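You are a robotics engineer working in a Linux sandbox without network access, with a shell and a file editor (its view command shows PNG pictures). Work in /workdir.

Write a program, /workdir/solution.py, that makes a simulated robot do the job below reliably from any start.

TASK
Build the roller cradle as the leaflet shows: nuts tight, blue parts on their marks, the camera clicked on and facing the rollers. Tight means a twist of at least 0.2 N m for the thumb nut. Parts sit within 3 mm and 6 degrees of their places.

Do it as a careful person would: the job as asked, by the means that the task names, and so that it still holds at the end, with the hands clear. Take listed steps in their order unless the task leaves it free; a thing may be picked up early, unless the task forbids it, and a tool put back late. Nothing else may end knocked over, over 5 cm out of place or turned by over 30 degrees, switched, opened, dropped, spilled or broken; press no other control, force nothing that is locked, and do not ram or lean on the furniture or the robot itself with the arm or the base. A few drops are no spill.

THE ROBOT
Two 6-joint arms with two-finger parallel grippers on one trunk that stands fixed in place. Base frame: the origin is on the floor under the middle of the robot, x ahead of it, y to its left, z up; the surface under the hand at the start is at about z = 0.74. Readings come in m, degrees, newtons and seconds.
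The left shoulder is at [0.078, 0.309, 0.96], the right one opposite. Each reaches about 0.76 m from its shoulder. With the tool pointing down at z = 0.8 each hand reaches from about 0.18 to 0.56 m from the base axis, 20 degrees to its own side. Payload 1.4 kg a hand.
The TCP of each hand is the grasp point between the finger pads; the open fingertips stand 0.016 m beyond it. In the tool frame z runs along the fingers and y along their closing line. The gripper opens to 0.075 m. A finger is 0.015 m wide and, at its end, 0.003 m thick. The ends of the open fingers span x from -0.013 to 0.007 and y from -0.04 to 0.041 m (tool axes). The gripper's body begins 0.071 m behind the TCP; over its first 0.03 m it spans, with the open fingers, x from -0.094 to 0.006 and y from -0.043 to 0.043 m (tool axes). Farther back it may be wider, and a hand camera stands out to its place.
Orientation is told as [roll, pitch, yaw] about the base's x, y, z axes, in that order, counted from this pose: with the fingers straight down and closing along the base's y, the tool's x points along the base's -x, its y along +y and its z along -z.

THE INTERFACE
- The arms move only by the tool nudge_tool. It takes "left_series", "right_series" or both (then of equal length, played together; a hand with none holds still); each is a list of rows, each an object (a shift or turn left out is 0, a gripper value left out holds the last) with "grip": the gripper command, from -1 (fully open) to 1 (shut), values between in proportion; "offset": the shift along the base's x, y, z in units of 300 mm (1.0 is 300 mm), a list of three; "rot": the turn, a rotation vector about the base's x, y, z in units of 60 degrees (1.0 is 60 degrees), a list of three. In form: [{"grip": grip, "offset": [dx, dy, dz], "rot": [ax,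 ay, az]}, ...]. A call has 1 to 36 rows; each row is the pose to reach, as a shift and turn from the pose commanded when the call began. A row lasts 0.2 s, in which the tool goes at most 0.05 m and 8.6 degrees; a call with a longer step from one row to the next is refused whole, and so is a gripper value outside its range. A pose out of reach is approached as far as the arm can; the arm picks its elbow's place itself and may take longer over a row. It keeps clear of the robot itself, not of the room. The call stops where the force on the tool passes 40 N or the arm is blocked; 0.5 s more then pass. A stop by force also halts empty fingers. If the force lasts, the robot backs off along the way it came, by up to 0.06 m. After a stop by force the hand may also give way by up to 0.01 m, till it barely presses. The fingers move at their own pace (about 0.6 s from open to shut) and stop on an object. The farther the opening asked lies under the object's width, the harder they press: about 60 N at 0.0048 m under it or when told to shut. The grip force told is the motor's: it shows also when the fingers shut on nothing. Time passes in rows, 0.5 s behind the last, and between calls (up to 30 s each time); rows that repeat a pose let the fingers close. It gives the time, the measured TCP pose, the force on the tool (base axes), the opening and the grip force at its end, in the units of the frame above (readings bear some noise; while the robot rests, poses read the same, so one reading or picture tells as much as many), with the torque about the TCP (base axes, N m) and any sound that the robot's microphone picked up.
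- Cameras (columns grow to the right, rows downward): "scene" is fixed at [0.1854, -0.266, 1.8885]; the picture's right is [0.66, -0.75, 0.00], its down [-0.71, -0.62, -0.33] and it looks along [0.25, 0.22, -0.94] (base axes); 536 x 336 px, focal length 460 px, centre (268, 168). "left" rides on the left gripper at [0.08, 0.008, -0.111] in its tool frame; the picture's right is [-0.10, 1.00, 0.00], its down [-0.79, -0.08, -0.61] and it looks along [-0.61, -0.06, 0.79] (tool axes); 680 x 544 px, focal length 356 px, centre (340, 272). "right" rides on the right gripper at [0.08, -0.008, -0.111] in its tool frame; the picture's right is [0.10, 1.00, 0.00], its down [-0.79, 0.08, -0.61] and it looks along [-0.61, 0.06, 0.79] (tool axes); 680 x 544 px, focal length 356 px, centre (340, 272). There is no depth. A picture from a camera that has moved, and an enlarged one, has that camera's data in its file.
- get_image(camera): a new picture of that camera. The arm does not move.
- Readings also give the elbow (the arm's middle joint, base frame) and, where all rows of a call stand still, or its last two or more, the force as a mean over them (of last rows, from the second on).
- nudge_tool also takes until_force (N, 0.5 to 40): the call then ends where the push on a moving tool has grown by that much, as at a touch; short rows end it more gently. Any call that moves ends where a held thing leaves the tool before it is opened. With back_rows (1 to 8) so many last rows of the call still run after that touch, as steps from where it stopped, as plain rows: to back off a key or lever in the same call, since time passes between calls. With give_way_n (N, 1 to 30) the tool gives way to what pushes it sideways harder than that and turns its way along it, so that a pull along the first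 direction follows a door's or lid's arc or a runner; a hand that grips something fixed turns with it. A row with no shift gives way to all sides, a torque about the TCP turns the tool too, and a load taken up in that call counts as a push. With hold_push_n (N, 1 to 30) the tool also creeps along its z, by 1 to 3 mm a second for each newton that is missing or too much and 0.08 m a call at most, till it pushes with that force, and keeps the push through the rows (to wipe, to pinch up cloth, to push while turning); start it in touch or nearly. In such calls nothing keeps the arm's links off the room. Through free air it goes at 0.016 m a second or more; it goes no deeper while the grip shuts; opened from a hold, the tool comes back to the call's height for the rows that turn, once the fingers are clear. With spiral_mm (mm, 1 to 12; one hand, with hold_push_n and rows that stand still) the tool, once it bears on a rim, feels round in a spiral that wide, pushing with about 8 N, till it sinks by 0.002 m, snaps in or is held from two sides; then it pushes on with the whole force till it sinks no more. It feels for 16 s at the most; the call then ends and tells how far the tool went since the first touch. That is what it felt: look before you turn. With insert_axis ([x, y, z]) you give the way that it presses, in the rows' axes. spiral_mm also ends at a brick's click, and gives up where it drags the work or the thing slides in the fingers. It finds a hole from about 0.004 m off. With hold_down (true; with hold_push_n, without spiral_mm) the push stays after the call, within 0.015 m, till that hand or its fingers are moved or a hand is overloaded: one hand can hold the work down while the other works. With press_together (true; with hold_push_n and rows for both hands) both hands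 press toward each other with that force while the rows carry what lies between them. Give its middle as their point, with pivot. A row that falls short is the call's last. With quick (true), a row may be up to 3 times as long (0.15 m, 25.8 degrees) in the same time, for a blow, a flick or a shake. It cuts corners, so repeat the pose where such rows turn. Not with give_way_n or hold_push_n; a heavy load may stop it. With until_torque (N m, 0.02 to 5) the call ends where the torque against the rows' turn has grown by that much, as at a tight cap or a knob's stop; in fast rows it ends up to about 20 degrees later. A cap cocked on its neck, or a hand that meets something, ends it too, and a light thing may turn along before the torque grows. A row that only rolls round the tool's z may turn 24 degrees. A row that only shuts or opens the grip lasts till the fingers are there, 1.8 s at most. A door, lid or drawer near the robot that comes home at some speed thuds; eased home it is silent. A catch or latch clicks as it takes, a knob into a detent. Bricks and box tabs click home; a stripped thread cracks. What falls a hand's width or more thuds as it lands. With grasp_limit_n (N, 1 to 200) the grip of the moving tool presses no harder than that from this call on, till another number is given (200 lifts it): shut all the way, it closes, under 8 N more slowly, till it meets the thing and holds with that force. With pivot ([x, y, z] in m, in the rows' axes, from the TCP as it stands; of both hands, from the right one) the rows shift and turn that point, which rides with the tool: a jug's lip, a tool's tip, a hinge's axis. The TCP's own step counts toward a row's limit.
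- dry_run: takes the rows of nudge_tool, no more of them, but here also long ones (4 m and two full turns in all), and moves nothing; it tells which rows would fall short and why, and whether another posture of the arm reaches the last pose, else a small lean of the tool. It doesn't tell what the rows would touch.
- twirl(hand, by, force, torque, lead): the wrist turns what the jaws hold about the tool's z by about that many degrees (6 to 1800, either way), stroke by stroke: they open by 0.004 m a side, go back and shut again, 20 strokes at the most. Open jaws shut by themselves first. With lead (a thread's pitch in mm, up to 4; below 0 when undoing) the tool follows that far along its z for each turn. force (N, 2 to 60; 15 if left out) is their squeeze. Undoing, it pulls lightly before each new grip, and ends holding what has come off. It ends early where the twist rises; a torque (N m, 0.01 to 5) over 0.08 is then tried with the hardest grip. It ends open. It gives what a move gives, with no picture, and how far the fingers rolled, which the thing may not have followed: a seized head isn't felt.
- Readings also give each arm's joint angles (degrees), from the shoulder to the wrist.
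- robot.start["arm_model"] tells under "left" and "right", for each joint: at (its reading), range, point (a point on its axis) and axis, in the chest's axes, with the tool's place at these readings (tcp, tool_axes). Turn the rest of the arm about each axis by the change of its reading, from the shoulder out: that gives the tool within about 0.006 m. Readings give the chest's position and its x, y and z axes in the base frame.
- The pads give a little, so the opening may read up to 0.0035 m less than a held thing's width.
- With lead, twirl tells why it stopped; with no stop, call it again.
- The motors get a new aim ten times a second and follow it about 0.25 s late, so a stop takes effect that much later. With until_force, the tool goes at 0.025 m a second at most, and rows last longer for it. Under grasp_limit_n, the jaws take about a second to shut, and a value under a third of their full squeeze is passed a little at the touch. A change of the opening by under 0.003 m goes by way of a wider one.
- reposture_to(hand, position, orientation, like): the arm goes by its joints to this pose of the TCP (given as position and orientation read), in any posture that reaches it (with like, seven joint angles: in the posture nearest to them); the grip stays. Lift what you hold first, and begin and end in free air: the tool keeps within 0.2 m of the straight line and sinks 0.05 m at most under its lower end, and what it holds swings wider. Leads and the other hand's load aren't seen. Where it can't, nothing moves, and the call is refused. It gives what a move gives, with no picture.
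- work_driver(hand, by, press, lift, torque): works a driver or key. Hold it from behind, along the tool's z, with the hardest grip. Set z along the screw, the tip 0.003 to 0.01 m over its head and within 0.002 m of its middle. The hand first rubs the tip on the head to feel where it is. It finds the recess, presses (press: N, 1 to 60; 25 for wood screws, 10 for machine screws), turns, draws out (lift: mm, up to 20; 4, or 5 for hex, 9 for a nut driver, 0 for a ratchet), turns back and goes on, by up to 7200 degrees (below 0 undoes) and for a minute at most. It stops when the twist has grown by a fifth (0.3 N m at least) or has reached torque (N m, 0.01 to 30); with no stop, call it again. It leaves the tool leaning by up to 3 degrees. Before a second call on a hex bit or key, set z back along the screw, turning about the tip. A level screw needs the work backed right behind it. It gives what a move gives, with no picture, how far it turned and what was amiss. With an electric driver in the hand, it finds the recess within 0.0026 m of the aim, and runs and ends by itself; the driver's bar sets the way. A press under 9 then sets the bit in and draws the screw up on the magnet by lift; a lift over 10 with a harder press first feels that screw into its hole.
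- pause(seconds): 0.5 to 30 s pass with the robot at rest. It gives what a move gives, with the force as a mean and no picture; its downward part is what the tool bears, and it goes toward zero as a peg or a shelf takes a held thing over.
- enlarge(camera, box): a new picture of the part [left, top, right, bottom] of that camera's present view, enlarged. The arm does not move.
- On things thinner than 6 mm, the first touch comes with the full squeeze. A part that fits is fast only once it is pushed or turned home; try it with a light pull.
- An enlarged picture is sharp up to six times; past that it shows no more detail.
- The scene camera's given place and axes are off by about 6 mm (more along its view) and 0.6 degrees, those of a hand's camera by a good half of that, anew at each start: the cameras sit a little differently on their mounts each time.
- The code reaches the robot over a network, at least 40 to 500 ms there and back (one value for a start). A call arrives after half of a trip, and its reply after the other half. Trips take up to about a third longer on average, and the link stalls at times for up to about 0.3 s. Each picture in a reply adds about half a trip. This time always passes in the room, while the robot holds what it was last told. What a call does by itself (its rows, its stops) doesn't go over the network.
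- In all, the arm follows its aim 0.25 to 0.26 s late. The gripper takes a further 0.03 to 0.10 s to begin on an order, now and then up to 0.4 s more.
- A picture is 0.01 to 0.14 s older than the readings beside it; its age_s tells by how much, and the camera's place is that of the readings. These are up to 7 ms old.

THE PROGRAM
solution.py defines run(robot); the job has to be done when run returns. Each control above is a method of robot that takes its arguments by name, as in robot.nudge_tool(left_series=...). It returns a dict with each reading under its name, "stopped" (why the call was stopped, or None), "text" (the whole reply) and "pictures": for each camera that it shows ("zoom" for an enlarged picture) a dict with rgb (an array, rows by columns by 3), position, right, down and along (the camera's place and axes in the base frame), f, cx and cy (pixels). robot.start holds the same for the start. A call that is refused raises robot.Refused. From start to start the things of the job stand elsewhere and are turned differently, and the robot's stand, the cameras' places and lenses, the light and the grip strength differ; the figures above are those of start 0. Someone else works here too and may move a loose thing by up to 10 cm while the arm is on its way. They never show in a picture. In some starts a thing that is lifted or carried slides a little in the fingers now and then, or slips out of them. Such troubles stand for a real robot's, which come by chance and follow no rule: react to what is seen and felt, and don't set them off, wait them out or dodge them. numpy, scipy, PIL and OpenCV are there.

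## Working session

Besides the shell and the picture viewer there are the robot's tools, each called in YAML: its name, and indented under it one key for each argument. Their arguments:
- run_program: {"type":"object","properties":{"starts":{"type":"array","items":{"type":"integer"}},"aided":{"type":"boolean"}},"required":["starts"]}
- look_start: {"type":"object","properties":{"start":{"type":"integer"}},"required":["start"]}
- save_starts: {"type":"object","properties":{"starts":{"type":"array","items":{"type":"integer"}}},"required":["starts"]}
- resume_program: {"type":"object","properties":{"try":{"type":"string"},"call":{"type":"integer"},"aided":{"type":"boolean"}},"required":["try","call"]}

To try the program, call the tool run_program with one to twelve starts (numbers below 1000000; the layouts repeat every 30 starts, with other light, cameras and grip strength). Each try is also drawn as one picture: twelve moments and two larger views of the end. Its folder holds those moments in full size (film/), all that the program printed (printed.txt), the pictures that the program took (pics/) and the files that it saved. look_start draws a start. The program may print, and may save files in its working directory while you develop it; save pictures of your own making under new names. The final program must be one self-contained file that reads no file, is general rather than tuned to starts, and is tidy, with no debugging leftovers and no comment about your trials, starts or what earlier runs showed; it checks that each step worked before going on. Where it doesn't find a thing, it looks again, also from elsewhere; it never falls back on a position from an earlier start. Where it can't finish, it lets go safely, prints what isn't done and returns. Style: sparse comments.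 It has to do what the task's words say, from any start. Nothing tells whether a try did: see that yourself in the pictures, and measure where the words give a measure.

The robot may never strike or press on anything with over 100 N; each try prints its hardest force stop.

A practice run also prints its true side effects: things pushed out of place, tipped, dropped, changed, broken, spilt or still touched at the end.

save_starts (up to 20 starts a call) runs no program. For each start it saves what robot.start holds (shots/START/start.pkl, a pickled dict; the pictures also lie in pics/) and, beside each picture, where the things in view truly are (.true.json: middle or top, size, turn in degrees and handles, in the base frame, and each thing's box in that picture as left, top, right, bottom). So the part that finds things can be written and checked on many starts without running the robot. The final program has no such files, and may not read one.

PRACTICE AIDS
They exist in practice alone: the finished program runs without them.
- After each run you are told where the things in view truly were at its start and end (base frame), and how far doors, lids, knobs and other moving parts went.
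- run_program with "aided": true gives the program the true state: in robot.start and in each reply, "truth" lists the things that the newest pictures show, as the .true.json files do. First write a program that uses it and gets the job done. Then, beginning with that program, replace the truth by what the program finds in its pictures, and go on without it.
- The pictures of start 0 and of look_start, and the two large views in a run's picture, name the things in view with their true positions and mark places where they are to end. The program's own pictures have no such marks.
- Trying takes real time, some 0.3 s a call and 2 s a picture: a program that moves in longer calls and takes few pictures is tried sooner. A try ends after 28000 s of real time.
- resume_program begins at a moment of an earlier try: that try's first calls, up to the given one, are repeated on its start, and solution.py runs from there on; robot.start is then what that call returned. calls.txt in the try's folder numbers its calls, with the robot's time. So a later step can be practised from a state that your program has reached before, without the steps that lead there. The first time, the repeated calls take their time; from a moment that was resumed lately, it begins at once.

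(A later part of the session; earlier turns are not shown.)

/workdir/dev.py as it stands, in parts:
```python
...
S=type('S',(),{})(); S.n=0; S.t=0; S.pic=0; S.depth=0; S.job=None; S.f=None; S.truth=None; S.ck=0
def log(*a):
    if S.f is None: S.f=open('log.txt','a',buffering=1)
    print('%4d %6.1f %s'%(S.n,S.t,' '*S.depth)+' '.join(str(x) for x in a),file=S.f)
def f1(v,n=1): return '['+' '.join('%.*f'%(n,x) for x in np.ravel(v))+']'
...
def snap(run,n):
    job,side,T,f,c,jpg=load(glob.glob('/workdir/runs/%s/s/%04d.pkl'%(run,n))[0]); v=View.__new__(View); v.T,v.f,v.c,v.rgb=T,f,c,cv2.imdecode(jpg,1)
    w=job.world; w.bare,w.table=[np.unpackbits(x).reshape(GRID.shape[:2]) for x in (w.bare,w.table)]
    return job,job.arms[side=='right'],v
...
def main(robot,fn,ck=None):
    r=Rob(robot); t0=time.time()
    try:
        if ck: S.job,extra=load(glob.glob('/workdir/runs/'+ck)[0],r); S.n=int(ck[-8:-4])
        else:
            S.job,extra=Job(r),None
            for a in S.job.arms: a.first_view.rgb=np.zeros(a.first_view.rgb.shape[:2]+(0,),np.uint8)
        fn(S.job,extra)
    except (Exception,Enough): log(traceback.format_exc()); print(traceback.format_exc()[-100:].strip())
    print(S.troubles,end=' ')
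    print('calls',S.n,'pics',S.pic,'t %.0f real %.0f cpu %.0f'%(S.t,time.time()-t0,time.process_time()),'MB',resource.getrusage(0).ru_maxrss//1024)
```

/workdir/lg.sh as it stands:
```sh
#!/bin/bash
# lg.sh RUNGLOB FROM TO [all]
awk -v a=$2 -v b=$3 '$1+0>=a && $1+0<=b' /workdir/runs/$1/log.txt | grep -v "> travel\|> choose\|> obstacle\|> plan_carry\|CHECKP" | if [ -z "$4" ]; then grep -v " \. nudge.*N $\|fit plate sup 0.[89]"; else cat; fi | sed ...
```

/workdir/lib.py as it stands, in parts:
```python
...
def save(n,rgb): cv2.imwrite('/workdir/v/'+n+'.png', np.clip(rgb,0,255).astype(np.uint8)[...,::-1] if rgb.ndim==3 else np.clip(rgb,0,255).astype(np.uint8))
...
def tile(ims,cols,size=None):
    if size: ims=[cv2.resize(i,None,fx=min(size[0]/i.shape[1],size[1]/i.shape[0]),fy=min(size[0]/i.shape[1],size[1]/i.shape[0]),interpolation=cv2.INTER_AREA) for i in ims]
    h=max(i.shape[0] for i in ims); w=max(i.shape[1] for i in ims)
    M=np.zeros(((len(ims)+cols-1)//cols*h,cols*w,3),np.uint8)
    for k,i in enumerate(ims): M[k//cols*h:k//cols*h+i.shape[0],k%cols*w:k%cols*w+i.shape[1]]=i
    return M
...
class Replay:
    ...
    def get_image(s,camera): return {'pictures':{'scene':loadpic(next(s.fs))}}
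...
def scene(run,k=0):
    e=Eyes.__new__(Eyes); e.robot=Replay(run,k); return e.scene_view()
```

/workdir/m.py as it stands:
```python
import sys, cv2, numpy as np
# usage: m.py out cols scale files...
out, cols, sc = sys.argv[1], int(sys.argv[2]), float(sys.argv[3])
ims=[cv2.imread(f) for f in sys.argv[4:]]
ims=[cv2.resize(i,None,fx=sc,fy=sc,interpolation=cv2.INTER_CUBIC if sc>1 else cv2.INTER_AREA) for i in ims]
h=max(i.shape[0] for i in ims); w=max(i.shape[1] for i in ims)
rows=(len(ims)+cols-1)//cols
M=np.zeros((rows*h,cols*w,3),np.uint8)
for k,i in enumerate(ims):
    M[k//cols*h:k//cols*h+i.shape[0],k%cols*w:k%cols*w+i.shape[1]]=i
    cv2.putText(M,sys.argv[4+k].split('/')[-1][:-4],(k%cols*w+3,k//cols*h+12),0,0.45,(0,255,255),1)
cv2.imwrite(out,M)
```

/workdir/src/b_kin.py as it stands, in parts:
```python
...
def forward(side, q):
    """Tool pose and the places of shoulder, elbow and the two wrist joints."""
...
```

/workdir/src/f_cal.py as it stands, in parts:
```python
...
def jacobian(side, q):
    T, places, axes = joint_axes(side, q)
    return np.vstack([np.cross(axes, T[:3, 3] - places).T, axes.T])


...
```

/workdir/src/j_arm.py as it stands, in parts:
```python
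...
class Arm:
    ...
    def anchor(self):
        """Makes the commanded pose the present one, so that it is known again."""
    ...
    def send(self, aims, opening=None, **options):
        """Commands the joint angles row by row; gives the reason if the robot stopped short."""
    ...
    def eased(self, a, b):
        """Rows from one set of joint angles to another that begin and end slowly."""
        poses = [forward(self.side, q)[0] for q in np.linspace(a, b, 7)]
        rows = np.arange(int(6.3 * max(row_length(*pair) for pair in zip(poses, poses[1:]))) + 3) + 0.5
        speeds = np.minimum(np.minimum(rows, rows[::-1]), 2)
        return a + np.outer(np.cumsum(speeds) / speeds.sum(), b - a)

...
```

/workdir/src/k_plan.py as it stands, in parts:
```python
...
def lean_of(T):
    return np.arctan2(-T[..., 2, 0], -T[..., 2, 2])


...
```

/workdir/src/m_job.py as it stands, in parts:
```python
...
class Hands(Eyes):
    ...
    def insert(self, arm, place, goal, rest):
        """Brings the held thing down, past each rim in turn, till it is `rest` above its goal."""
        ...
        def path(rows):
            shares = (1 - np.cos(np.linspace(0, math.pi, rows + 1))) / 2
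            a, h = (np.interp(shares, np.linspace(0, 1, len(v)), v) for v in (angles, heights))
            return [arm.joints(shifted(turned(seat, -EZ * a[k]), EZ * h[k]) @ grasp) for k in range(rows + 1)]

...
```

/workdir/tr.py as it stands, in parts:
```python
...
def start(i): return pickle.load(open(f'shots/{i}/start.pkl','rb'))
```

View /workdir/v/a.png

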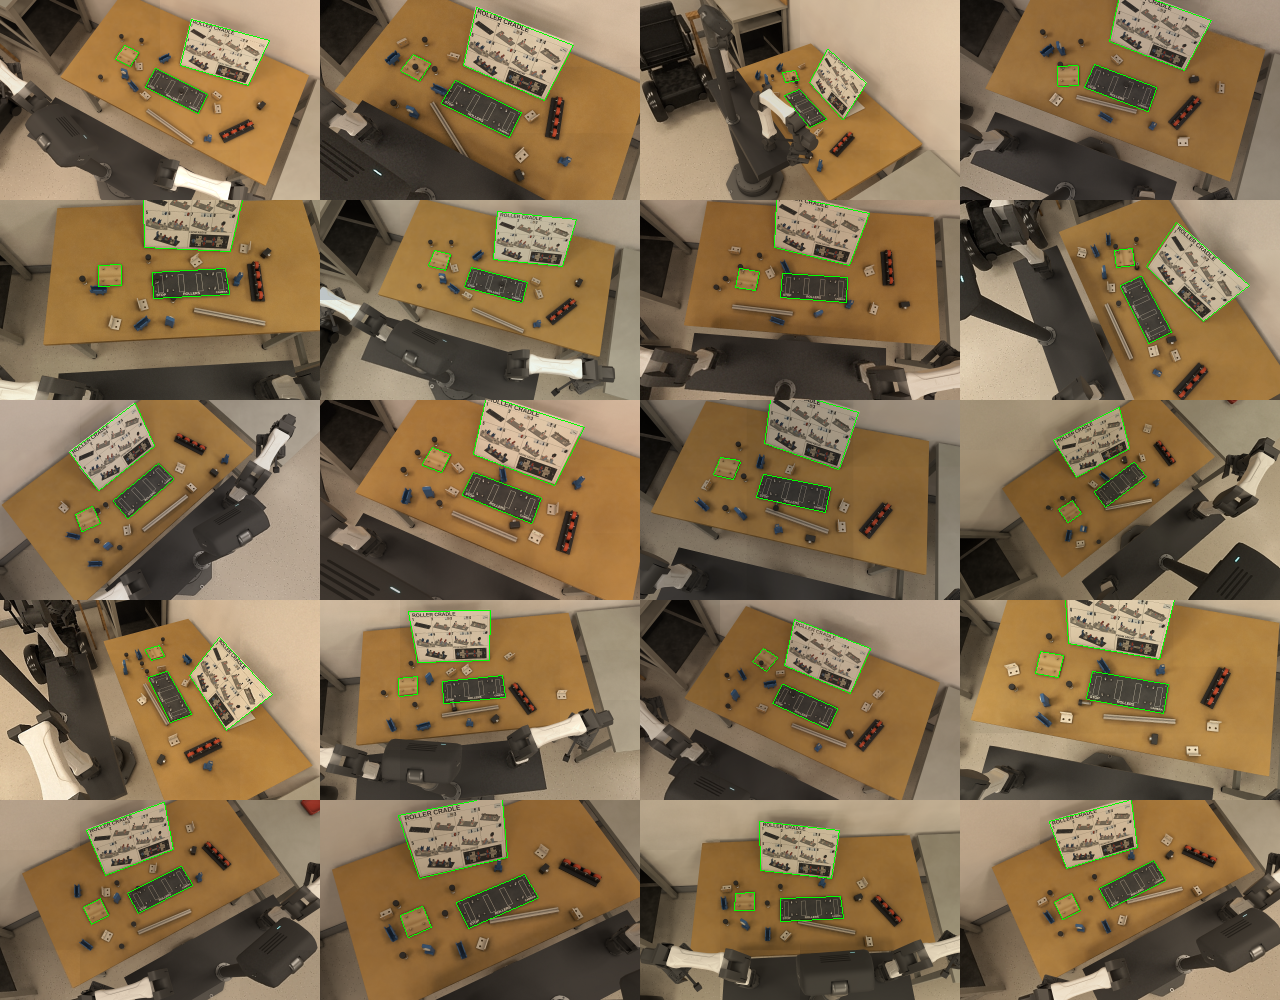

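```bash
cd /workdir && W=200 ./lg.sh 024_start124 474 503 | head -40; echo; W=200 ./lg.sh 024_start132 460 488 | head -30; echo; W=250 ./lg.sh 024_start121 868 888 all| head -50; python3 m.py v/a.png 3 0.62 runs/024_start124/o/0479_nut.jpg runs/024_start132/o/0464_nut.jpg runs/024_start121/o/0887_nut.jpg runs/024_start124/o/0502_nut.jpg runs/024_start132/o/0487_nut.jpg runs/024_start121/o/0910_nut.jpg
```

```text
 476 1034.6 < screw left 
 476 1034.6 > accept left <thumb nut [420 67 782]> <at thumb nut [-108 -36]>
 477 1034.6 fit nut sup 0.82 seen 46 d [0.2 0.4 -1.4 0.2 0.2 1.1] x2 1
 477 1034.6 BUILT <at thumb nut [-108 -36]> [-0.5 0.1 -1.4 -0.2 0.2 1.1]
 477 1034.6 > advance <at thumb nut [108 -36]>
 477 1034.6 < choose <thumb nut [527 188 766]> 
 477 1034.6 < plan_carry <carry left 6.2 w14 o30 lean -30 to [387 462 767]> cpu 18
 477 1034.6 > pick <thumb nut [527 188 766]> <carry left 6.2 w14 o30 lean -30 to [387 462 767]>
 479 1058.1 fit nut sup 0.93 seen 40 d [-0.9 0.2 0.5 0.1 -0.1 0.0] x2 1
 479 1058.1 TROUBLE the thumb nut is not where it was
 479 1058.1 PRINT Trying again: the thumb nut is not where it was.
 479 1058.1 > recover
 480 1061.2 > inspect
 480 1061.2 > scan_at
 482 1066.2 fit board sup 0.88 seen 93 d [-4.1 2.0 -1.1 0.0 -0.4 -0.2] x2 5
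 482 1066.2 > overview
 495 1074.4 > search
 495 1074.4 > scan_at
 496 1085.4 . repos l 0 [97.7 522.5 1030.0] F [0 0 0] Tz 0.00 gap 74.7 0N 
 498 1089.5 fit board sup 0.79 seen 112 d [-0.1 0.9 0.5 -0.2 0.1 0.0] x2 1
 498 1089.5 fit saddle sup 0.92 seen 38 d [-1.6 0.2 0.1 0.0 0.0 -0.3] x2 0
 498 1089.5 fit saddle sup 0.35 seen 86 d [2.1 1.2 -0.5 -0.1 -0.5 3.7] x2 2
 498 1089.5 fit nut sup 0.81 seen 43 d [3.9 3.4 -0.5 0.0 0.0 0.1] x2 1
 498 1089.5 > scan_at
 500 1092.8 fit board sup 0.84 seen 121 d [-0.9 -1.2 0.3 -0.2 0.1 -0.0] x2 1
 500 1092.8 fit nut sup 0.81 seen 47 d [-1.2 -0.8 -0.3 0.0 0.1 -0.4] x2 0
 500 1092.8 fit saddle sup 0.94 seen 92 d [-0.8 -0.7 -0.2 0.2 0.0 -0.0] x2 0
 500 1092.8 < recover cpu 5
 500 1092.8 > advance <at thumb nut [108 -36]>
 500 1092.8 < choose <thumb nut [527 188 766]> 
 500 1092.8 < plan_carry <carry left 6.2 w14 o30 lean -30 to [492 497 767]> cpu 17
 500 1092.8 > pick <thumb nut [527 188 766]> <carry left 6.2 w14 o30 lean -30 to [492 497 767]>
 502 1116.4 fit nut sup 0.93 seen 43 d [-0.3 0.1 0.4 0.1 -0.1 -0.0] x2 0
 502 1116.4 TROUBLE the thumb nut is not where it was
 502 1116.4 PRINT Trying again: the thumb nut is not where it was.
 502 1116.4 > recover
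 503 1119.5 > inspect
 503 1119.5 > scan_at

 460 978.9 fit nut sup 0.86 seen 52 d [-0.1 -0.2 0.4 0.7 -0.7 -0.4] x2 0
 460 978.9 BUILT <at thumb nut [-108 36]> [-0.1 0.3 0.4 0.7 0.7 -0.4]
 460 978.9 > advance <at thumb nut [108 36]>
 460 978.9 < choose <thumb nut [438 112 766]> 
 460 978.9 < plan_carry <carry right 3.7 w26 o42 lean 35 to [585 -56 756]> 
 460 978.9 > pick <thumb nut [438 112 766]> <carry right 3.7 w26 o42 lean 35 to [585 -56 756]>
 462 988.8 . repos r 0 [97.3 -524.1 1029.4] F [-0 0 1] Tz 0.00 gap 13.9 0N 
 464 996.2 fit nut sup 0.33 seen 50 d [-18.5 -2.4 0.1 0.1 -0.2 -4.8] x2 8
 464 996.2 TROUBLE the thumb nut is not where it was
 464 996.2 PRINT Trying again: the thumb nut is not where it was.
 464 996.2 > recover
 465 999.2 > inspect
 465 999.2 > scan_at
 467 1007.8 . repos l 0 [97.3 524.0 1029.3] F [-0 -0 0] Tz -0.01 gap 39.1 0N 
 469 1013.2 fit post sup 0.89 seen 68 d [0.7 -0.7 -0.4 -0.2 0.1 -0.3] x2 1
 469 1013.2 fit rail sup 0.78 seen 283 d [1.5 -0.2 -2.0 -1.1 -2.0 -0.2] x2 38
 469 1013.2 fit camera sup 0.93 seen 50 d [0.0 -0.3 -0.1 -0.0 0.0 0.1] x2 0
 469 1013.2 fit nut sup 0.84 seen 33 d [-0.9 0.9 0.0 -0.0 0.0 0.1] x2 0
 469 1013.2 < scan_at cpu 4
 469 1013.2 > overview
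 480 1022.7 > search
 480 1022.7 > scan_at
 481 1030.3 . repos l 0 [97.6 523.9 1029.0] F [-0 0 -0] Tz 0.02 gap 75.0 0N 
 483 1035.8 fit post sup 0.87 seen 68 d [0.0 0.0 -0.5 -0.2 0.1 -0.1] x2 1
 483 1035.8 fit rail sup 0.79 seen 278 d [0.1 -0.0 -1.9 -1.0 -2.1 0.0] x2 37
 483 1035.8 fit camera sup 0.92 seen 50 d [0.1 0.1 -0.1 -0.0 0.1 -0.0] x2 0
 483 1035.8 fit nut sup 0.80 seen 32 d [0.2 0.1 -0.0 0.0 -0.0 -0.1] x2 0
 483 1035.8 fit nut sup 0.52 seen 26 d [-2.0 6.2 -0.1 -0.0 -0.0 -1.8] x2 1
 483 1035.8 < recover cpu 5
 483 1035.8 > advance <at thumb nut [108 36]>

 868 1820.5 fit nut sup 0.91 seen 65 d [4.0 -5.0 -0.2 -0.1 -0.2 -0.3] x2 4
 869 1822.2 . nudge l 3 [731.7 234.4 776.8] F [4 -0 -3] Tz 0.01 gap 42.1 0N 
 870 1823.5 . nudge l 3 [740.9 234.0 800.3] F [4 -0 -1] Tz 0.00 gap 42.1 0N 
 871 1824.6 . nudge l 2 [737.6 234.0 793.4] F [-6 0 1] Tz 0.01 gap 42.1 0N 
 872 1825.7 . nudge l 2 [738.4 233.8 791.9] F [2 -1 -1] Tz 0.01 gap 42.1 0N 
 873 1826.9 . nudge l 2 [740.7 233.0 796.2] F [4 -0 -2] Tz -0.01 gap 42.1 0N 
 873 1826.9 settle 4 [7.3 -1.5 22.7 -0.1 -2.9 -0.1] -> [-1.5 -0.5 1.5 0.0 0.2 0.0] 
 874 1828.6 . nudge l 5 [735.7 235.5 784.3] F [2 -1 0] Tz 0.01 gap 42.1 0N 
 875 1828.6 fit nut sup 0.87 seen 75 d [12.0 1.4 2.1 -0.4 -1.2 -2.7] x2 28
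 876 1830.6 . nudge l 3 [743.2 235.7 776.7] F [4 -1 -1] Tz 0.01 gap 42.1 0N 
 877 1831.9 . nudge l 3 [746.6 235.6 781.9] F [1 1 -1] Tz 0.00 gap 42.1 0N 
 878 1833.3 . nudge l 3 [741.3 235.4 765.5] F [4 -1 -3] Tz 0.01 gap 42.1 0N 
 879 1834.6 . nudge l 3 [752.0 234.8 795.2] F [-3 -0 2] Tz 0.02 gap 42.1 0N 
 880 1835.6 . repos l 0 [741.5 234.4 772.8] F [-1 -0 -0] Tz 0.00 gap 42.1 0N 
 881 1837.0 . nudge l 4 [737.2 233.1 760.8] F [0 0 1] Tz -0.01 gap 42.1 0N 
 882 1838.3 . nudge l 3 [746.8 233.9 784.0] F [-2 1 2] Tz -0.01 gap 42.1 0N 
 883 1839.2 . nudge l 2 [744.1 233.6 772.3] F [3 -0 -3] Tz -0.03 gap 42.1 0N STOP stopped in row 1 (left hand): the force on the tool passed its limit at 40 N (the readings are from after the stop); the commanded pose is now the measured one
 883 1839.2 TROUBLE stopped in row 1 (left hand): the force on the tool passed its limit at 40 N (the readings are from after the stop); the commanded pose is now the measured one
 883 1839.2 PRINT Trying again: stopped in row 1 (left hand): the force on the tool passed its limit at 40 N (the readings are from after the stop); the commanded pose is now the measured one.
 883 1839.2 > recover
 884 1840.9 . nudge l 7 [762.9 232.6 844.7] F [-4 0 1] Tz 0.00 gap 42.1 0N left hand out of reach, approached as far as the arm can: row 5 (row 5: the arm is stretched; short by 0.011 m and 1.0 degrees)
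 885 1841.8 . repos l 0 [771.0 231.5 877.0] F [-3 0 3] Tz -0.01 gap 42.1 0N 
 885 1841.8 TROUBLE out of reach
 885 1841.8 PRINT Trying again: out of reach.
 885 1841.8 > recover
 885 1841.8 > inspect
 885 1841.8 > advance <at thumb nut [108 -36]>
 885 1841.8 < choose <thumb nut [755 243 767]> 
 885 1841.8 < plan_carry <carry left 5.0 w26 o36 lean 56 to [368 70 740]> cpu 3
 885 1841.8 > pick <thumb nut [755 243 767]> <carry left 5.0 w26 o36 lean 56 to [368 70 740]>
 886 1848.2 . nudge l 7 [747.8 234.2 816.0] F [3 1 -0] Tz -0.01 gap 36.2 0N 
 887 1848.2 fit nut sup 0.11 seen 75 d [-0.6 7.2 1.0 0.1 0.2 -0.7] x2 7
 887 1848.2 TROUBLE the thumb nut is not where it was
 887 1848.2 PRINT Trying again: the thumb nut is not where it was.
 887 1848.2 > recover
 888 1850.7 . nudge l 7 [750.9 235.5 858.4] F [-2 1 1] Tz 0.02 gap 36.2 0N 
 888 1850.7 > inspect
 888 1850.7 > scan_at
```

View /workdir/v/a.png

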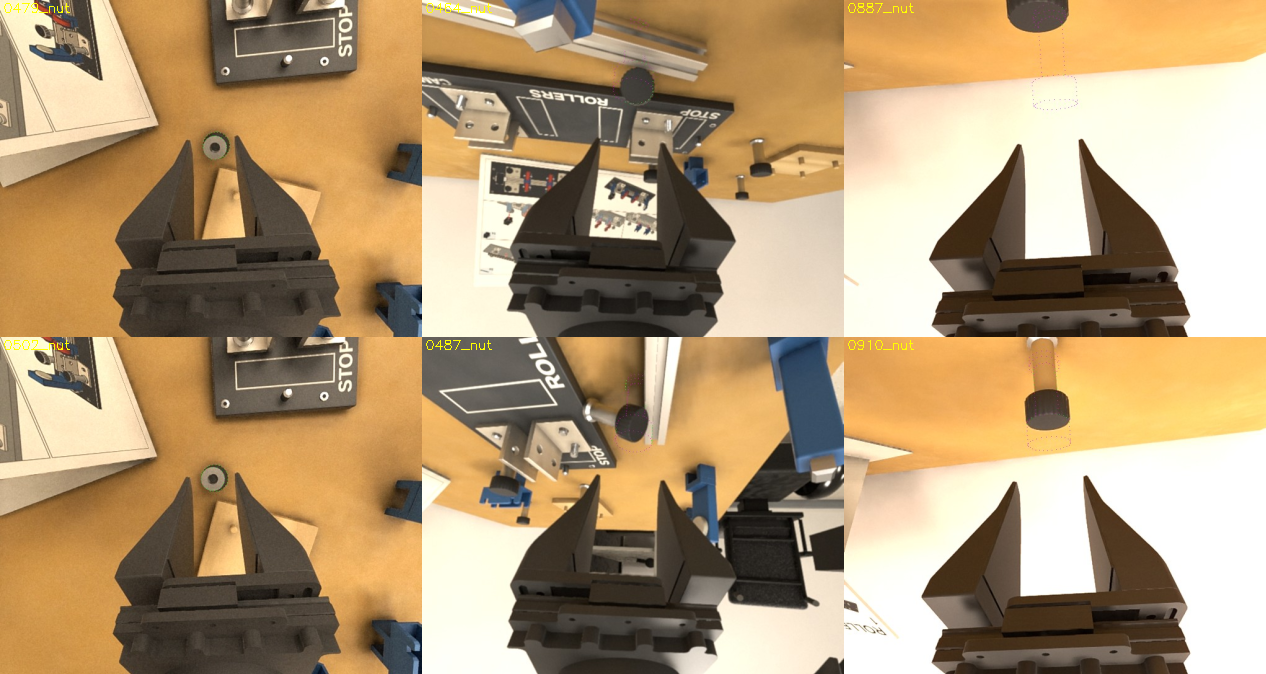

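```bash
cd /workdir && cat > t15.py <<'E'
from dev import *
for n in (868,875):
    job,arm,v=snap('024_start121',n); print(f1(arm.q/DEG),f1(arm.aim/DEG),f1(arm.cal.x[0]/DEG),lean_of(arm.tool)/DEG)
ims=[scene('024_start132').cut(np.array([.46,.11,.76]),.07,400).rgb]
for n in (469,483):
    job,arm,v=snap('024_start132',n); ims.append(v.cut(np.array([.46,.11,.76]),.07,400).rgb); print(v.T[:3,3])
save('a',tile(ims,3))
E
python3 t15.py; rm -f log.txt; grep -n "skin_in_sight" -A12 src/c_shape.py | head -30; for s in 140 147 136; do grep "pick" runs/024_start$s/log.txt | grep -v "<  *pick" | awk '{print}' | grep "\[\(6[89]\|7\)[0-9]* " | cut -c1-140; done
```

```text
[-4.1 75.9 29.5 25.8 -6.2 3.7] [-3.9 76.1 29.8 26.6 -6.3 3.8] [-0.1 0.3 0.0 -4.3 0.2 0.6] 52.651811691000496
[-4.2 82.9 23.7 26.6 -6.0 3.9] [-4.4 83.5 23.4 26.7 -5.9 3.8] [-0.1 0.3 -0.0 -4.3 0.2 0.6] 50.72068047826122
[0.3491 0.1572 1.027 ]
[0.347  0.1576 1.0285]
150:    def skin_in_sight(self, T, eye):
151-        points, normals, colours = self.skin
152-        i = np.flatnonzero((unit(apply(inv(T), eye) - points) * normals).sum(1) > 0.25)
153-        i = i[~self.hides(T, eye, apply(T, points[i]))]
154-        return points[i], colours[i]
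 150  239.7  > pick <bracket [704 50 759]> <carry right 16.6 w4 o38 lean 53 to [537 -86 752]>
 373  709.6  > pick <thumb nut [723 451 766]> <carry left 2.0 w26 o42 lean 50 to [388 -83 740]>
  81  189.0  > pick <bracket [694 200 760]> <carry left 2.9 w50 o66 lean 35 to [599 77 752]>
 252  480.8  > pick <bracket [707 -334 760]> <carry right 2.1 w4 o20 lean 35 to [535 -112 752]>
 784 1741.2  > pick <thumb nut [688 318 778]> <carry left 0.7 w26 o42 lean 35 to [388 -0 740]>
 156  236.0  > pick <bracket [700 -499 760]> <carry right 12.0 w4 o32 lean 53 to [464 -188 752]>
```

View /workdir/v/a.png

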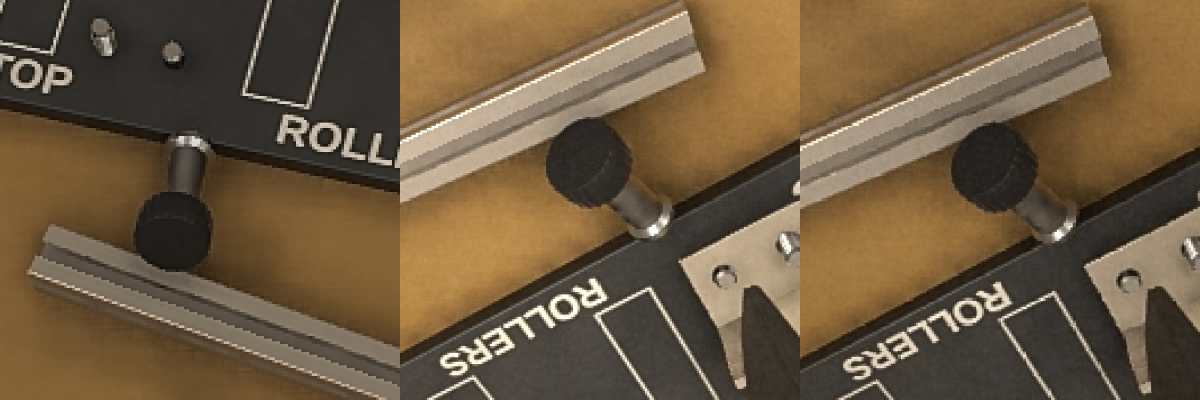

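```bash
cd /workdir && cat > solution.py <<'E'
import sys; sys.path.insert(0,'/workdir')
from dev import *
def go(job,x):
    arm=job.arms[0]
    def rec(tag):
        r=S.last; T=forward('left',arm.q)[0]; J=jacobian('left',arm.q)
        log(tag,'aim',f1(arm.aim[1:4]/DEG),'q-aim',f1((arm.q-arm.aim)[1:4]/DEG,2),'byF',f1((J.T@np.append(r['left_force'],r['left_ft_torque'])/STIFFNESS/DEG)[1:4],2),'fk',f1((T[:3,3]-r['left_position'])*1e3),'raw',f1(np.array(r['left_joint angles'])[[1,3,4]]-arm.q[1:4]/DEG,2))
    for e in (90,60,45,35,30,25,21):
        q=np.array([25,78-e/2,e,26,0,0])*DEG
        arm.send(arm.eased(arm.aim,q))
        for s in (1,-1):
            d=np.array([0,1,1,1,0,0])*s*2.5*DEG
            arm.send([q+d,q+d,q+d,q+.6*d,q+.3*d,q,q,q]); rec('E%+d'%s)
        if e in (30,21):
            q0=arm.q; arm.anchor(); rec('anchor'); log(S.last['text'][:200].replace('\n',' '))
            for s in (1,-1):
                d=np.array([0,1,1,1,0,0])*s*2.5*DEG
                arm.send([q+d,q+d,q+d,q+.6*d,q+.3*d,q,q,q]); rec('A%+d'%s)
def run(robot): main(robot,go)
E
```

```text
(no output)
```

resume_program:
  try: "024_start121"
  call: 2

```text
start 121: the program ran to its end; ended at 2 s after 0 calls; force stops 0; side effects: none; picture: runs/025_start121/film.png
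truly, at the start (base frame, m): cradle bracket middle [0.435, 0.041, 0.76], turned -104.0 degrees; cradle bracket middle [0.583, 0.169, 0.76], turned -148.0 degrees; cradle bracket middle [0.561, -0.356, 0.76], turned -148.0 degrees; cradle bracket middle [0.633, -0.321, 0.76], turned -102.0 degrees; cradle rail middle [0.338, -0.166, 0.75], turned -98.0 degrees; roller saddle middle [0.69, 0.052, 0.767], turned 57.0 degrees; roller middle [0.433, -0.459, 0.77], turned -126.0 degrees; roller middle [0.473, -0.488, 0.77], turned -126.0 degrees; roller saddle middle [0.443, 0.125, 0.767], turned 159.0 degrees; roller middle [0.514, -0.518, 0.77], turned -126.0 degrees; roller middle [0.554, -0.548, 0.77], turned -126.0 degrees; end stop middle [0.479, 0.203, 0.79], turned -173.0 degrees; camera post middle [0.372, -0.383, 0.788], turned 20.0 degrees; thumb nut middle [0.693, 0.356, 0.766], turned -1.0 degrees; thumb nut middle [0.4, 0.318, 0.766], turned 58.0 degrees; thumb nut middle [0.543, -0.134, 0.778], turned -161.0 degrees
truly, at the end (base frame, m): cradle bracket middle [0.435, 0.041, 0.76], turned -104.0 degrees; cradle bracket middle [0.583, 0.169, 0.76], turned -148.0 degrees; cradle bracket middle [0.561, -0.356, 0.76], turned -148.0 degrees; cradle bracket middle [0.633, -0.321, 0.76], turned -102.0 degrees; cradle rail middle [0.338, -0.166, 0.75], turned -98.0 degrees; roller saddle middle [0.69, 0.052, 0.767], turned 57.0 degrees; roller middle [0.433, -0.459, 0.77], turned -126.0 degrees; roller middle [0.473, -0.488, 0.77], turned -126.0 degrees; roller saddle middle [0.443, 0.125, 0.767], turned 159.0 degrees; roller middle [0.514, -0.518, 0.77], turned -126.0 degrees; roller middle [0.554, -0.548, 0.77], turned -126.0 degrees; end stop middle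 [0.479, 0.203, 0.79], turned -173.0 degrees; camera post middle [0.372, -0.383, 0.788], turned 20.0 degrees; thumb nut middle [0.693, 0.356, 0.766], turned -1.0 degrees; thumb nut middle [0.4, 0.318, 0.766], turned 58.0 degrees; thumb nut middle [0.543, -0.134, 0.778], turned -161.0 degrees
.start['pictures'][side])
                           ~~~~~~~~~~~~~~~~~~~~~~~^^^^^^
KeyError: 'left'
[] calls 0 pics 0 t 0 real 0 cpu 1 MB 130
```

```bash
cd /workdir && grep -v " \. nudge.*N $" runs/025_start121/log.txt | cut -c12-260
```

```text
 Traceback (most recent call last):
rkdir/dev.py", line 117, in main
xtra=Job(r),None
     ~~~^^^
rkdir/src/m_job.py", line 206, in __init__
.__init__(robot)
~~~~~~~~~^^^^^^^
rkdir/src/l_eyes.py", line 10, in __init__
ms = [Arm(robot, 'left'), Arm(robot, 'right')]
      ~~~^^^^^^^^^^^^^^^
rkdir/src/j_arm.py", line 31, in __init__
rst_view = View(robot.start['pictures'][side])
                ~~~~~~~~~~~~~~~~~~~~~~~^^^^^^
left'
```

```bash
cd /workdir && ./edit <<'E'
sub('dev.py',"            S.job,extra=Job(r),None\n","            if 'left' not in r.start['pictures']: r.start['pictures']={s:robot.get_image(camera=s)['pictures'][s] for s in ('left','right')}\n            S.job,extra=Job(r),None\n")
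E
```

```text
(no output)
```

resume_program:
  try: "024_start121"
  call: 2

```text
start 121: the program ran to its end; ended at 62 s after 31 calls; force stops 0; side effects: none; picture: runs/026_start121/film.png
truly, at the start (base frame, m): cradle bracket middle [0.435, 0.041, 0.76], turned -104.0 degrees; cradle bracket middle [0.583, 0.169, 0.76], turned -148.0 degrees; cradle bracket middle [0.561, -0.356, 0.76], turned -148.0 degrees; cradle bracket middle [0.633, -0.321, 0.76], turned -102.0 degrees; cradle rail middle [0.338, -0.166, 0.75], turned -98.0 degrees; roller saddle middle [0.69, 0.052, 0.767], turned 57.0 degrees; roller middle [0.433, -0.459, 0.77], turned -126.0 degrees; roller middle [0.473, -0.488, 0.77], turned -126.0 degrees; roller saddle middle [0.443, 0.125, 0.767], turned 159.0 degrees; roller middle [0.514, -0.518, 0.77], turned -126.0 degrees; roller middle [0.554, -0.548, 0.77], turned -126.0 degrees; end stop middle [0.479, 0.203, 0.79], turned -173.0 degrees; camera post middle [0.372, -0.383, 0.788], turned 20.0 degrees; thumb nut middle [0.693, 0.356, 0.766], turned -1.0 degrees; thumb nut middle [0.4, 0.318, 0.766], turned 58.0 degrees; thumb nut middle [0.543, -0.134, 0.778], turned -161.0 degrees
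truly, at the end (base frame, m): cradle bracket middle [0.435, 0.041, 0.76], turned -104.0 degrees; cradle bracket middle [0.583, 0.169, 0.76], turned -148.0 degrees; cradle bracket middle [0.561, -0.356, 0.76], turned -148.0 degrees; cradle bracket middle [0.633, -0.321, 0.76], turned -102.0 degrees; cradle rail middle [0.338, -0.166, 0.75], turned -98.0 degrees; roller saddle middle [0.69, 0.052, 0.767], turned 57.0 degrees; roller middle [0.433, -0.459, 0.77], turned -126.0 degrees; roller middle [0.473, -0.488, 0.77], turned -126.0 degrees; roller saddle middle [0.443, 0.125, 0.767], turned 159.0 degrees; roller middle [0.514, -0.518, 0.77], turned -126.0 degrees; roller middle [0.554, -0.548, 0.77], turned -126.0 degrees; end stop middle [0.479, 0.203, 0.79], turned -173.0 degrees; camera post middle [0.372, -0.383, 0.788], turned 20.0 degrees; thumb nut middle [0.693, 0.356, 0.766], turned -1.0 degrees; thumb nut middle [0.4, 0.318, 0.766], turned 58.0 degrees; thumb nut middle [0.543, -0.134, 0.778], turned -161.0 degrees
[] calls 29 pics 0 t 62 real 40 cpu 1 MB 130
```

```bash
cd /workdir && grep -v " \. nudge.*N $" runs/026_start121/log.txt | cut -c12-260
```

```text
 . repos l 0 [276.0 444.8 1016.8] F [1 1 -0] Tz -0.02 gap 75.0 0N 
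 . repos r 0 [248.4 -481.6 962.3] F [0 1 0] Tz -0.01 gap 75.0 0N 
 E+1 aim [33.0 90.0 26.0] q-aim [0.78 1.29 -0.09] byF [0.24 0.09 -0.10] fk [-0.0 0.0 -0.0] raw [0.02 0.01 -0.01]
 E-1 aim [33.0 90.0 26.0] q-aim [-0.98 0.07 -0.63] byF [-0.25 -0.07 0.27] fk [-0.0 -0.0 0.0] raw [-0.02 0.03 0.03]
 E+1 aim [48.0 60.0 26.0] q-aim [1.14 1.27 0.36] byF [0.61 0.52 2.17] fk [-0.0 -0.0 0.0] raw [-0.04 0.03 0.04]
 E-1 aim [48.0 60.0 26.0] q-aim [-0.37 -1.12 -0.02] byF [0.05 0.41 3.05] fk [-0.0 -0.0 0.0] raw [-0.03 0.02 0.02]
 E+1 aim [55.5 45.0 26.0] q-aim [2.00 -0.12 0.99] byF [0.41 0.29 1.03] fk [-0.0 -0.0 -0.0] raw [0.00 0.02 0.01]
 E-1 aim [55.5 45.0 26.0] q-aim [-0.69 -0.74 -0.35] byF [0.07 0.20 1.50] fk [-0.0 -0.0 0.0] raw [-0.01 0.04 0.05]
 E+1 aim [60.5 35.0 26.0] q-aim [2.07 -1.52 1.50] byF [0.28 -0.11 -2.36] fk [-0.0 -0.0 -0.0] raw [0.03 0.02 0.00]
 E-1 aim [60.5 35.0 26.0] q-aim [-0.69 -0.81 -0.12] byF [-0.63 -0.34 -0.72] fk [-0.0 -0.0 -0.0] raw [-0.01 0.01 0.02]
 E+1 aim [63.0 30.0 26.0] q-aim [1.92 -0.73 1.15] byF [0.71 0.01 -3.39] fk [-0.0 -0.0 0.0] raw [-0.02 0.03 0.05]
 E-1 aim [63.0 30.0 26.0] q-aim [-0.22 1.16 0.16] byF [0.71 1.27 10.30] fk [-0.0 -0.0 -0.0] raw [0.02 0.04 0.04]
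 . repos l 0 [684.4 592.0 968.1] F [-2 -1 -1] Tz -0.02 gap 75.0 0N 
 anchor aim [62.8 31.2 26.2] q-aim [-0.47 0.54 -0.47] byF [0.34 0.44 3.13] fk [-0.0 -0.0 0.0] raw [-0.01 0.00 0.01]
 t: 38.1 left_position: [0.6844, 0.592, 0.9681] left_orientation: [0.3, -60.3, 24.9] left_force: [-2.2, -1.2, -0.7] left_ft_torque: [-0.03, 0.01, -0.02] left_finger_gap: 0.075 left_gripper_force: 0.0 l
 A+1 aim [63.0 30.0 26.0] q-aim [2.59 -1.41 1.59] byF [-0.24 -0.54 -4.82] fk [-0.0 -0.0 -0.0] raw [0.01 0.01 0.01]
 A-1 aim [63.0 30.0 26.0] q-aim [-0.68 0.89 -0.82] byF [0.30 0.84 7.51] fk [-0.0 -0.0 0.0] raw [-0.02 0.01 0.02]
 E+1 aim [65.5 25.0 26.0] q-aim [1.37 -0.20 0.82] byF [0.66 0.30 0.06] fk [0.0 0.0 -0.0] raw [0.03 0.00 -0.02]
 E-1 aim [65.5 25.0 26.0] q-aim [-0.56 -0.11 -0.14] byF [-0.73 -0.96 -7.49] fk [-0.0 -0.0 0.0] raw [-0.04 0.01 0.04]
 E+1 aim [67.5 21.0 26.0] q-aim [1.56 -2.09 1.35] byF [-0.21 -0.33 -3.19] fk [0.0 0.0 -0.0] raw [0.04 -0.01 -0.05]
 E-1 aim [67.5 21.0 26.0] q-aim [2.55 -3.38 3.19] byF [0.51 0.40 2.32] fk [-0.0 -0.0 0.0] raw [-0.05 -0.02 0.01]
 . repos l 0 [696.6 598.3 956.3] F [5 2 -2] Tz 0.02 gap 75.0 0N 
 anchor aim [70.0 17.6 29.2] q-aim [-0.25 2.88 -0.90] byF [0.81 0.17 -2.65] fk [-0.0 -0.0 -0.0] raw [0.00 0.01 0.01]
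 t: 57.0 left_position: [0.6966, 0.5983, 0.9563] left_orientation: [0.1, -61.4, 25.0] left_force: [5.1, 1.7, -1.6] left_ft_torque: [0.0, 0.06, 0.02] left_finger_gap: 0.075 left_gripper_force: 0.0 left_
 A+1 aim [67.5 21.0 26.0] q-aim [-0.78 3.43 -1.77] byF [0.76 0.89 6.53] fk [0.0 0.0 0.0] raw [-0.02 -0.03 -0.03]
 A-1 aim [67.5 21.0 26.0] q-aim [-1.15 2.88 -1.56] byF [0.22 -0.01 -1.36] fk [-0.1 -0.0 0.0] raw [-0.05 0.02 0.06]
```

```bash
cd /workdir && grep -c "FAIL" runs/024_*/log.txt | tr '\n' ' '; echo; grep -h "> pick" runs/024_start147/log.txt | cut -c1-120 | head -6; W=150 ./lg.sh 024_start147 150 215 all | grep -A32 "> pick <bracket \[8" | head -40;  W=150 ./lg.sh 024_start147 366 380 all; W=150 ./lg.sh 024_start147 900 910 all
```

```text
runs/024_start120/log.txt:0 runs/024_start121/log.txt:8 runs/024_start123/log.txt:2 runs/024_start124/log.txt:1 runs/024_start126/log.txt:7 runs/024_start130/log.txt:8 runs/024_start132/log.txt:6 runs/024_start136/log.txt:6 runs/024_start140/log.txt:11 runs/024_start144/log.txt:27 runs/024_start147/log.txt:8 runs/024_start149/log.txt:7 
  57  140.6  > pick <thumb nut [590 66 778]> <carry left 0.2 w26 o42 lean 25 to [388 -0 740]>
  81  189.0  > pick <bracket [694 200 760]> <carry left 2.9 w50 o66 lean 35 to [599 77 752]>
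 125  256.4  > pick <bracket [455 194 760]> <carry right 1.5 w4 o20 lean 40 to [596 -113 752]>
 188  359.1  > pick <bracket [809 -367 760]> <carry right 7.8 w4 o20 lean 55 to [390 95 740]>
 210  409.1  > pick <bracket [393 96 760]> <carry left 0.9 w50 o66 lean 20 to [538 78 752]>
 252  480.8  > pick <bracket [707 -334 760]> <carry right 2.1 w4 o20 lean 35 to [535 -112 752]>
 188 359.1 > pick <bracket [809 -367 760]> <carry right 7.8 w4 o20 lean 55 to [390 95 740]>
 189 372.7 . nudge r 20 [765.0 -357.3 843.9] F [-7 -0 1] Tz 0.02 gap 19.8 0N 
 190 372.7 fit bracket sup 0.85 seen 120 d [0.2 -2.5 -3.6 -0.5 0.8 -0.0] x2 11
 191 375.1 . nudge r 3 [766.6 -358.4 818.6] F [1 -1 -0] Tz 0.05 gap 19.8 0N 
 192 376.6 . nudge r 2 [766.8 -360.1 819.3] F [-12 0 1] Tz 0.04 gap 19.8 0N 
 192 376.6 settle 1 [-0.8 -3.4 -2.4 0.0 0.3 -0.3] -> [-0.6 -1.8 -2.5 0.0 -0.0 -0.3] 
 193 378.8 . nudge r 5 [765.1 -359.9 792.9] F [11 -0 -3] Tz 0.01 gap 19.8 0N 
 195 380.9 . nudge r 2 [768.5 -361.6 803.5] F [-7 0 2] Tz -0.02 gap 19.8 0N 
 196 382.5 . nudge r 3 [764.0 -361.9 787.7] F [7 -0 -1] Tz 0.00 gap 19.8 0N 
 197 383.8 . nudge r 2 [769.2 -359.1 801.2] F [-10 0 2] Tz 0.06 gap 19.8 0N 
 198 385.2 . nudge r 2 [765.9 -360.8 798.0] F [-8 0 3] Tz -0.06 gap 19.8 0N 
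 199 386.6 . nudge r 2 [767.0 -361.4 797.1] F [4 -0 -0] Tz -0.01 gap 19.8 0N 
 199 386.6 settle 5 [1.5 -1.5 3.4 0.1 -0.6 -0.2] -> [-0.8 0.6 -1.0 0.2 0.3 0.2] 
 200 387.9 . nudge r 1 [767.0 -361.0 796.6] F [-1 0 0] Tz 0.01 gap 3.7 56N 
 201 390.1 . nudge r 6 [763.6 -360.9 818.8] F [-6 0 -1] Tz -0.03 gap 3.7 56N 
 202 390.1 fit bracket sup 0.77 seen 97 d [3.5 -0.8 1.4 -0.3 -0.3 -0.6] x2 7
 202 390.1 > set_down right
 203 399.3 . nudge r 35 [346.4 97.3 824.9] F [-0 1 -0] Tz 0.00 gap 3.7 56N 
 204 399.3 fit plate sup 0.75 seen 133 d [-0.0 -0.3 1.2 -0.3 0.0 0.0] x2 6
 204 399.3 fit bracket sup 0.92 seen 78 d [1.4 0.8 -0.4 0.4 -0.4 -0.3] x2 1
 205 402.2 . nudge r 5 [346.5 97.0 806.7] F [-0 0 0] Tz -0.01 gap 3.7 56N 
 205 402.2 > press right
 206 404.2 . nudge r 5 [345.0 98.3 800.6] F [0 0 2] Tz 0.03 gap 3.7 56N 
 206 404.2 < press 0.001853 
 206 404.2 > let_go right 0.0201
 207 405.4 . nudge r 1 [345.8 98.3 802.1] F [1 1 -1] Tz 0.03 gap 3.7 56N 
 208 406.7 . nudge r 1 [345.8 98.3 801.9] F [0 0 -1] Tz 0.02 gap 19.8 0N 
 209 409.1 . nudge r 7 [347.9 96.2 836.2] F [0 2 -2] Tz -0.02 gap 19.8 0N 
 210 409.1 fit plate sup 0.87 seen 135 d [0.0 0.2 1.7 -0.2 -0.1 0.0] x2 7
 210 409.1 fit bracket sup 0.79 seen 116 d [3.4 2.1 0.8 0.2 -0.6 1.3] x2 3
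 210 409.1 < advance cpu 9
 210 409.1 > advance <at bracket [-95 -30]>
 210 409.1 < choose <bracket [393 96 760]> 
 366 733.2 . nudge l 3 [581.1 101.1 822.2] F [-8 4 -0] Tz 0.01 gap 38.7 0N 
 366 733.2 settle 7 [-0.3 -1.2 -3.6 0.3 0.0 -0.1] -> [2.1 -0.7 1.1 -0.2 -0.6 0.1] 
 367 734.5 . nudge l 1 [581.4 99.4 822.7] F [4 -2 1] Tz -0.04 gap 25.4 9N 
 367 734.5 > stroke left
 368 741.5 . nudge l 30 [587.9 108.3 819.0] F [-6 0 -1] Tz 0.06 gap 25.4 9N 
 369 742.9 . nudge l 1 [588.8 107.0 821.6] F [-0 -1 -0] Tz 0.04 gap 39.4 0N 
 369 742.9 > stroke left
 370 750.0 . nudge l 30 [583.4 100.6 823.7] F [-7 5 -0] Tz -0.05 gap 39.4 0N 
 371 750.0 fit plate sup 0.81 seen 65 d [0.4 0.1 -0.5 -0.1 -0.1 -0.0] x2 3
 371 750.0 fit nut sup 0.90 seen 52 d [-0.0 0.1 0.1 0.7 -0.8 -1.4] x2 0
 372 752.2 . nudge l 2 [584.8 100.7 825.4] F [6 -4 -0] Tz 0.00 gap 39.4 0N 
 373 753.5 . nudge l 2 [581.6 100.6 818.9] F [2 -0 0] Tz -0.01 gap 39.4 0N 
 374 754.9 . nudge l 2 [582.0 99.0 818.7] F [-0 -1 -1] Tz 0.00 gap 39.4 0N 
 375 756.4 . nudge l 2 [582.4 99.8 819.1] F [-6 3 -1] Tz 0.04 gap 39.4 0N 
 376 757.8 . nudge l 2 [581.7 101.8 815.5] F [5 -4 -1] Tz 0.00 gap 39.4 0N 
 377 759.4 . nudge l 3 [584.1 100.8 818.3] F [2 -2 -0] Tz 0.04 gap 39.4 0N 
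 378 760.8 . nudge l 2 [581.3 101.8 819.6] F [0 -1 -1] Tz 0.00 gap 39.4 0N 
 379 762.1 . nudge l 2 [581.3 101.1 815.7] F [2 -3 -2] Tz 0.01 gap 39.4 0N 
 379 762.1 settle 8 [-1.1 -0.8 -1.9 0.1 -0.1 -0.2] -> [3.4 -1.7 7.7 -0.3 -0.3 0.2] FAIL
 379 762.1 TROUBLE the fingers do not get to the thumb nut
 379 762.1 PRINT Trying again: the fingers do not get to the thumb nut.
 379 762.1 > recover
 380 764.5 . nudge l 7 [581.1 101.7 867.7] F [-4 2 1] Tz 0.00 gap 39.4 0N 
 380 764.5 > inspect <at thumb nut [-108 36]>
 900 2008.9 . nudge r 9 [512.8 -99.6 814.9] F [1 1 1] Tz 0.00 gap 38.7 0N 
 901 2008.9 fit plate sup 0.89 seen 138 d [-0.0 -0.9 -0.4 0.0 -0.0 -0.1] x2 4
 901 2008.9 fit nut sup 0.84 seen 60 d [-0.2 0.1 -0.1 0.0 -0.1 1.3] x2 0
 902 2011.3 . nudge r 3 [512.4 -98.7 814.9] F [-1 -0 -0] Tz 0.03 gap 38.7 0N 
 903 2012.9 . nudge r 3 [512.7 -99.8 815.6] F [0 0 -1] Tz 0.02 gap 38.7 0N 
 904 2014.5 . nudge r 3 [513.0 -99.7 815.4] F [-2 -0 -1] Tz -0.04 gap 38.7 0N 
 905 2016.0 . nudge r 3 [513.3 -100.2 815.9] F [2 1 -0] Tz 0.02 gap 38.7 0N 
 906 2017.6 . nudge r 3 [513.6 -100.5 815.5] F [2 2 1] Tz -0.02 gap 38.7 0N 
 907 2019.2 . nudge r 3 [513.3 -100.0 815.5] F [1 1 -1] Tz -0.01 gap 38.7 0N 
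 908 2020.7 . nudge r 3 [513.8 -99.7 816.3] F [4 2 1] Tz 0.01 gap 38.7 0N 
 909 2022.3 . nudge r 3 [514.1 -99.7 815.5] F [3 1 0] Tz 0.02 gap 38.7 0N 
 909 2022.3 settle 8 [2.0 2.5 5.5 0.3 -0.4 -0.1] -> [1.1 1.8 5.1 0.1 -0.1 -0.1] FAIL
 909 2022.3 TROUBLE the fingers do not get to the thumb nut
 909 2022.3 PRINT Trying again: the fingers do not get to the thumb nut.
 909 2022.3 > recover
 910 2024.7 . nudge r 7 [512.8 -101.5 859.1] F [3 1 1] Tz 0.01 gap 38.7 0N 
 910 2024.7 > inspect <at thumb nut [108 -36]>
```

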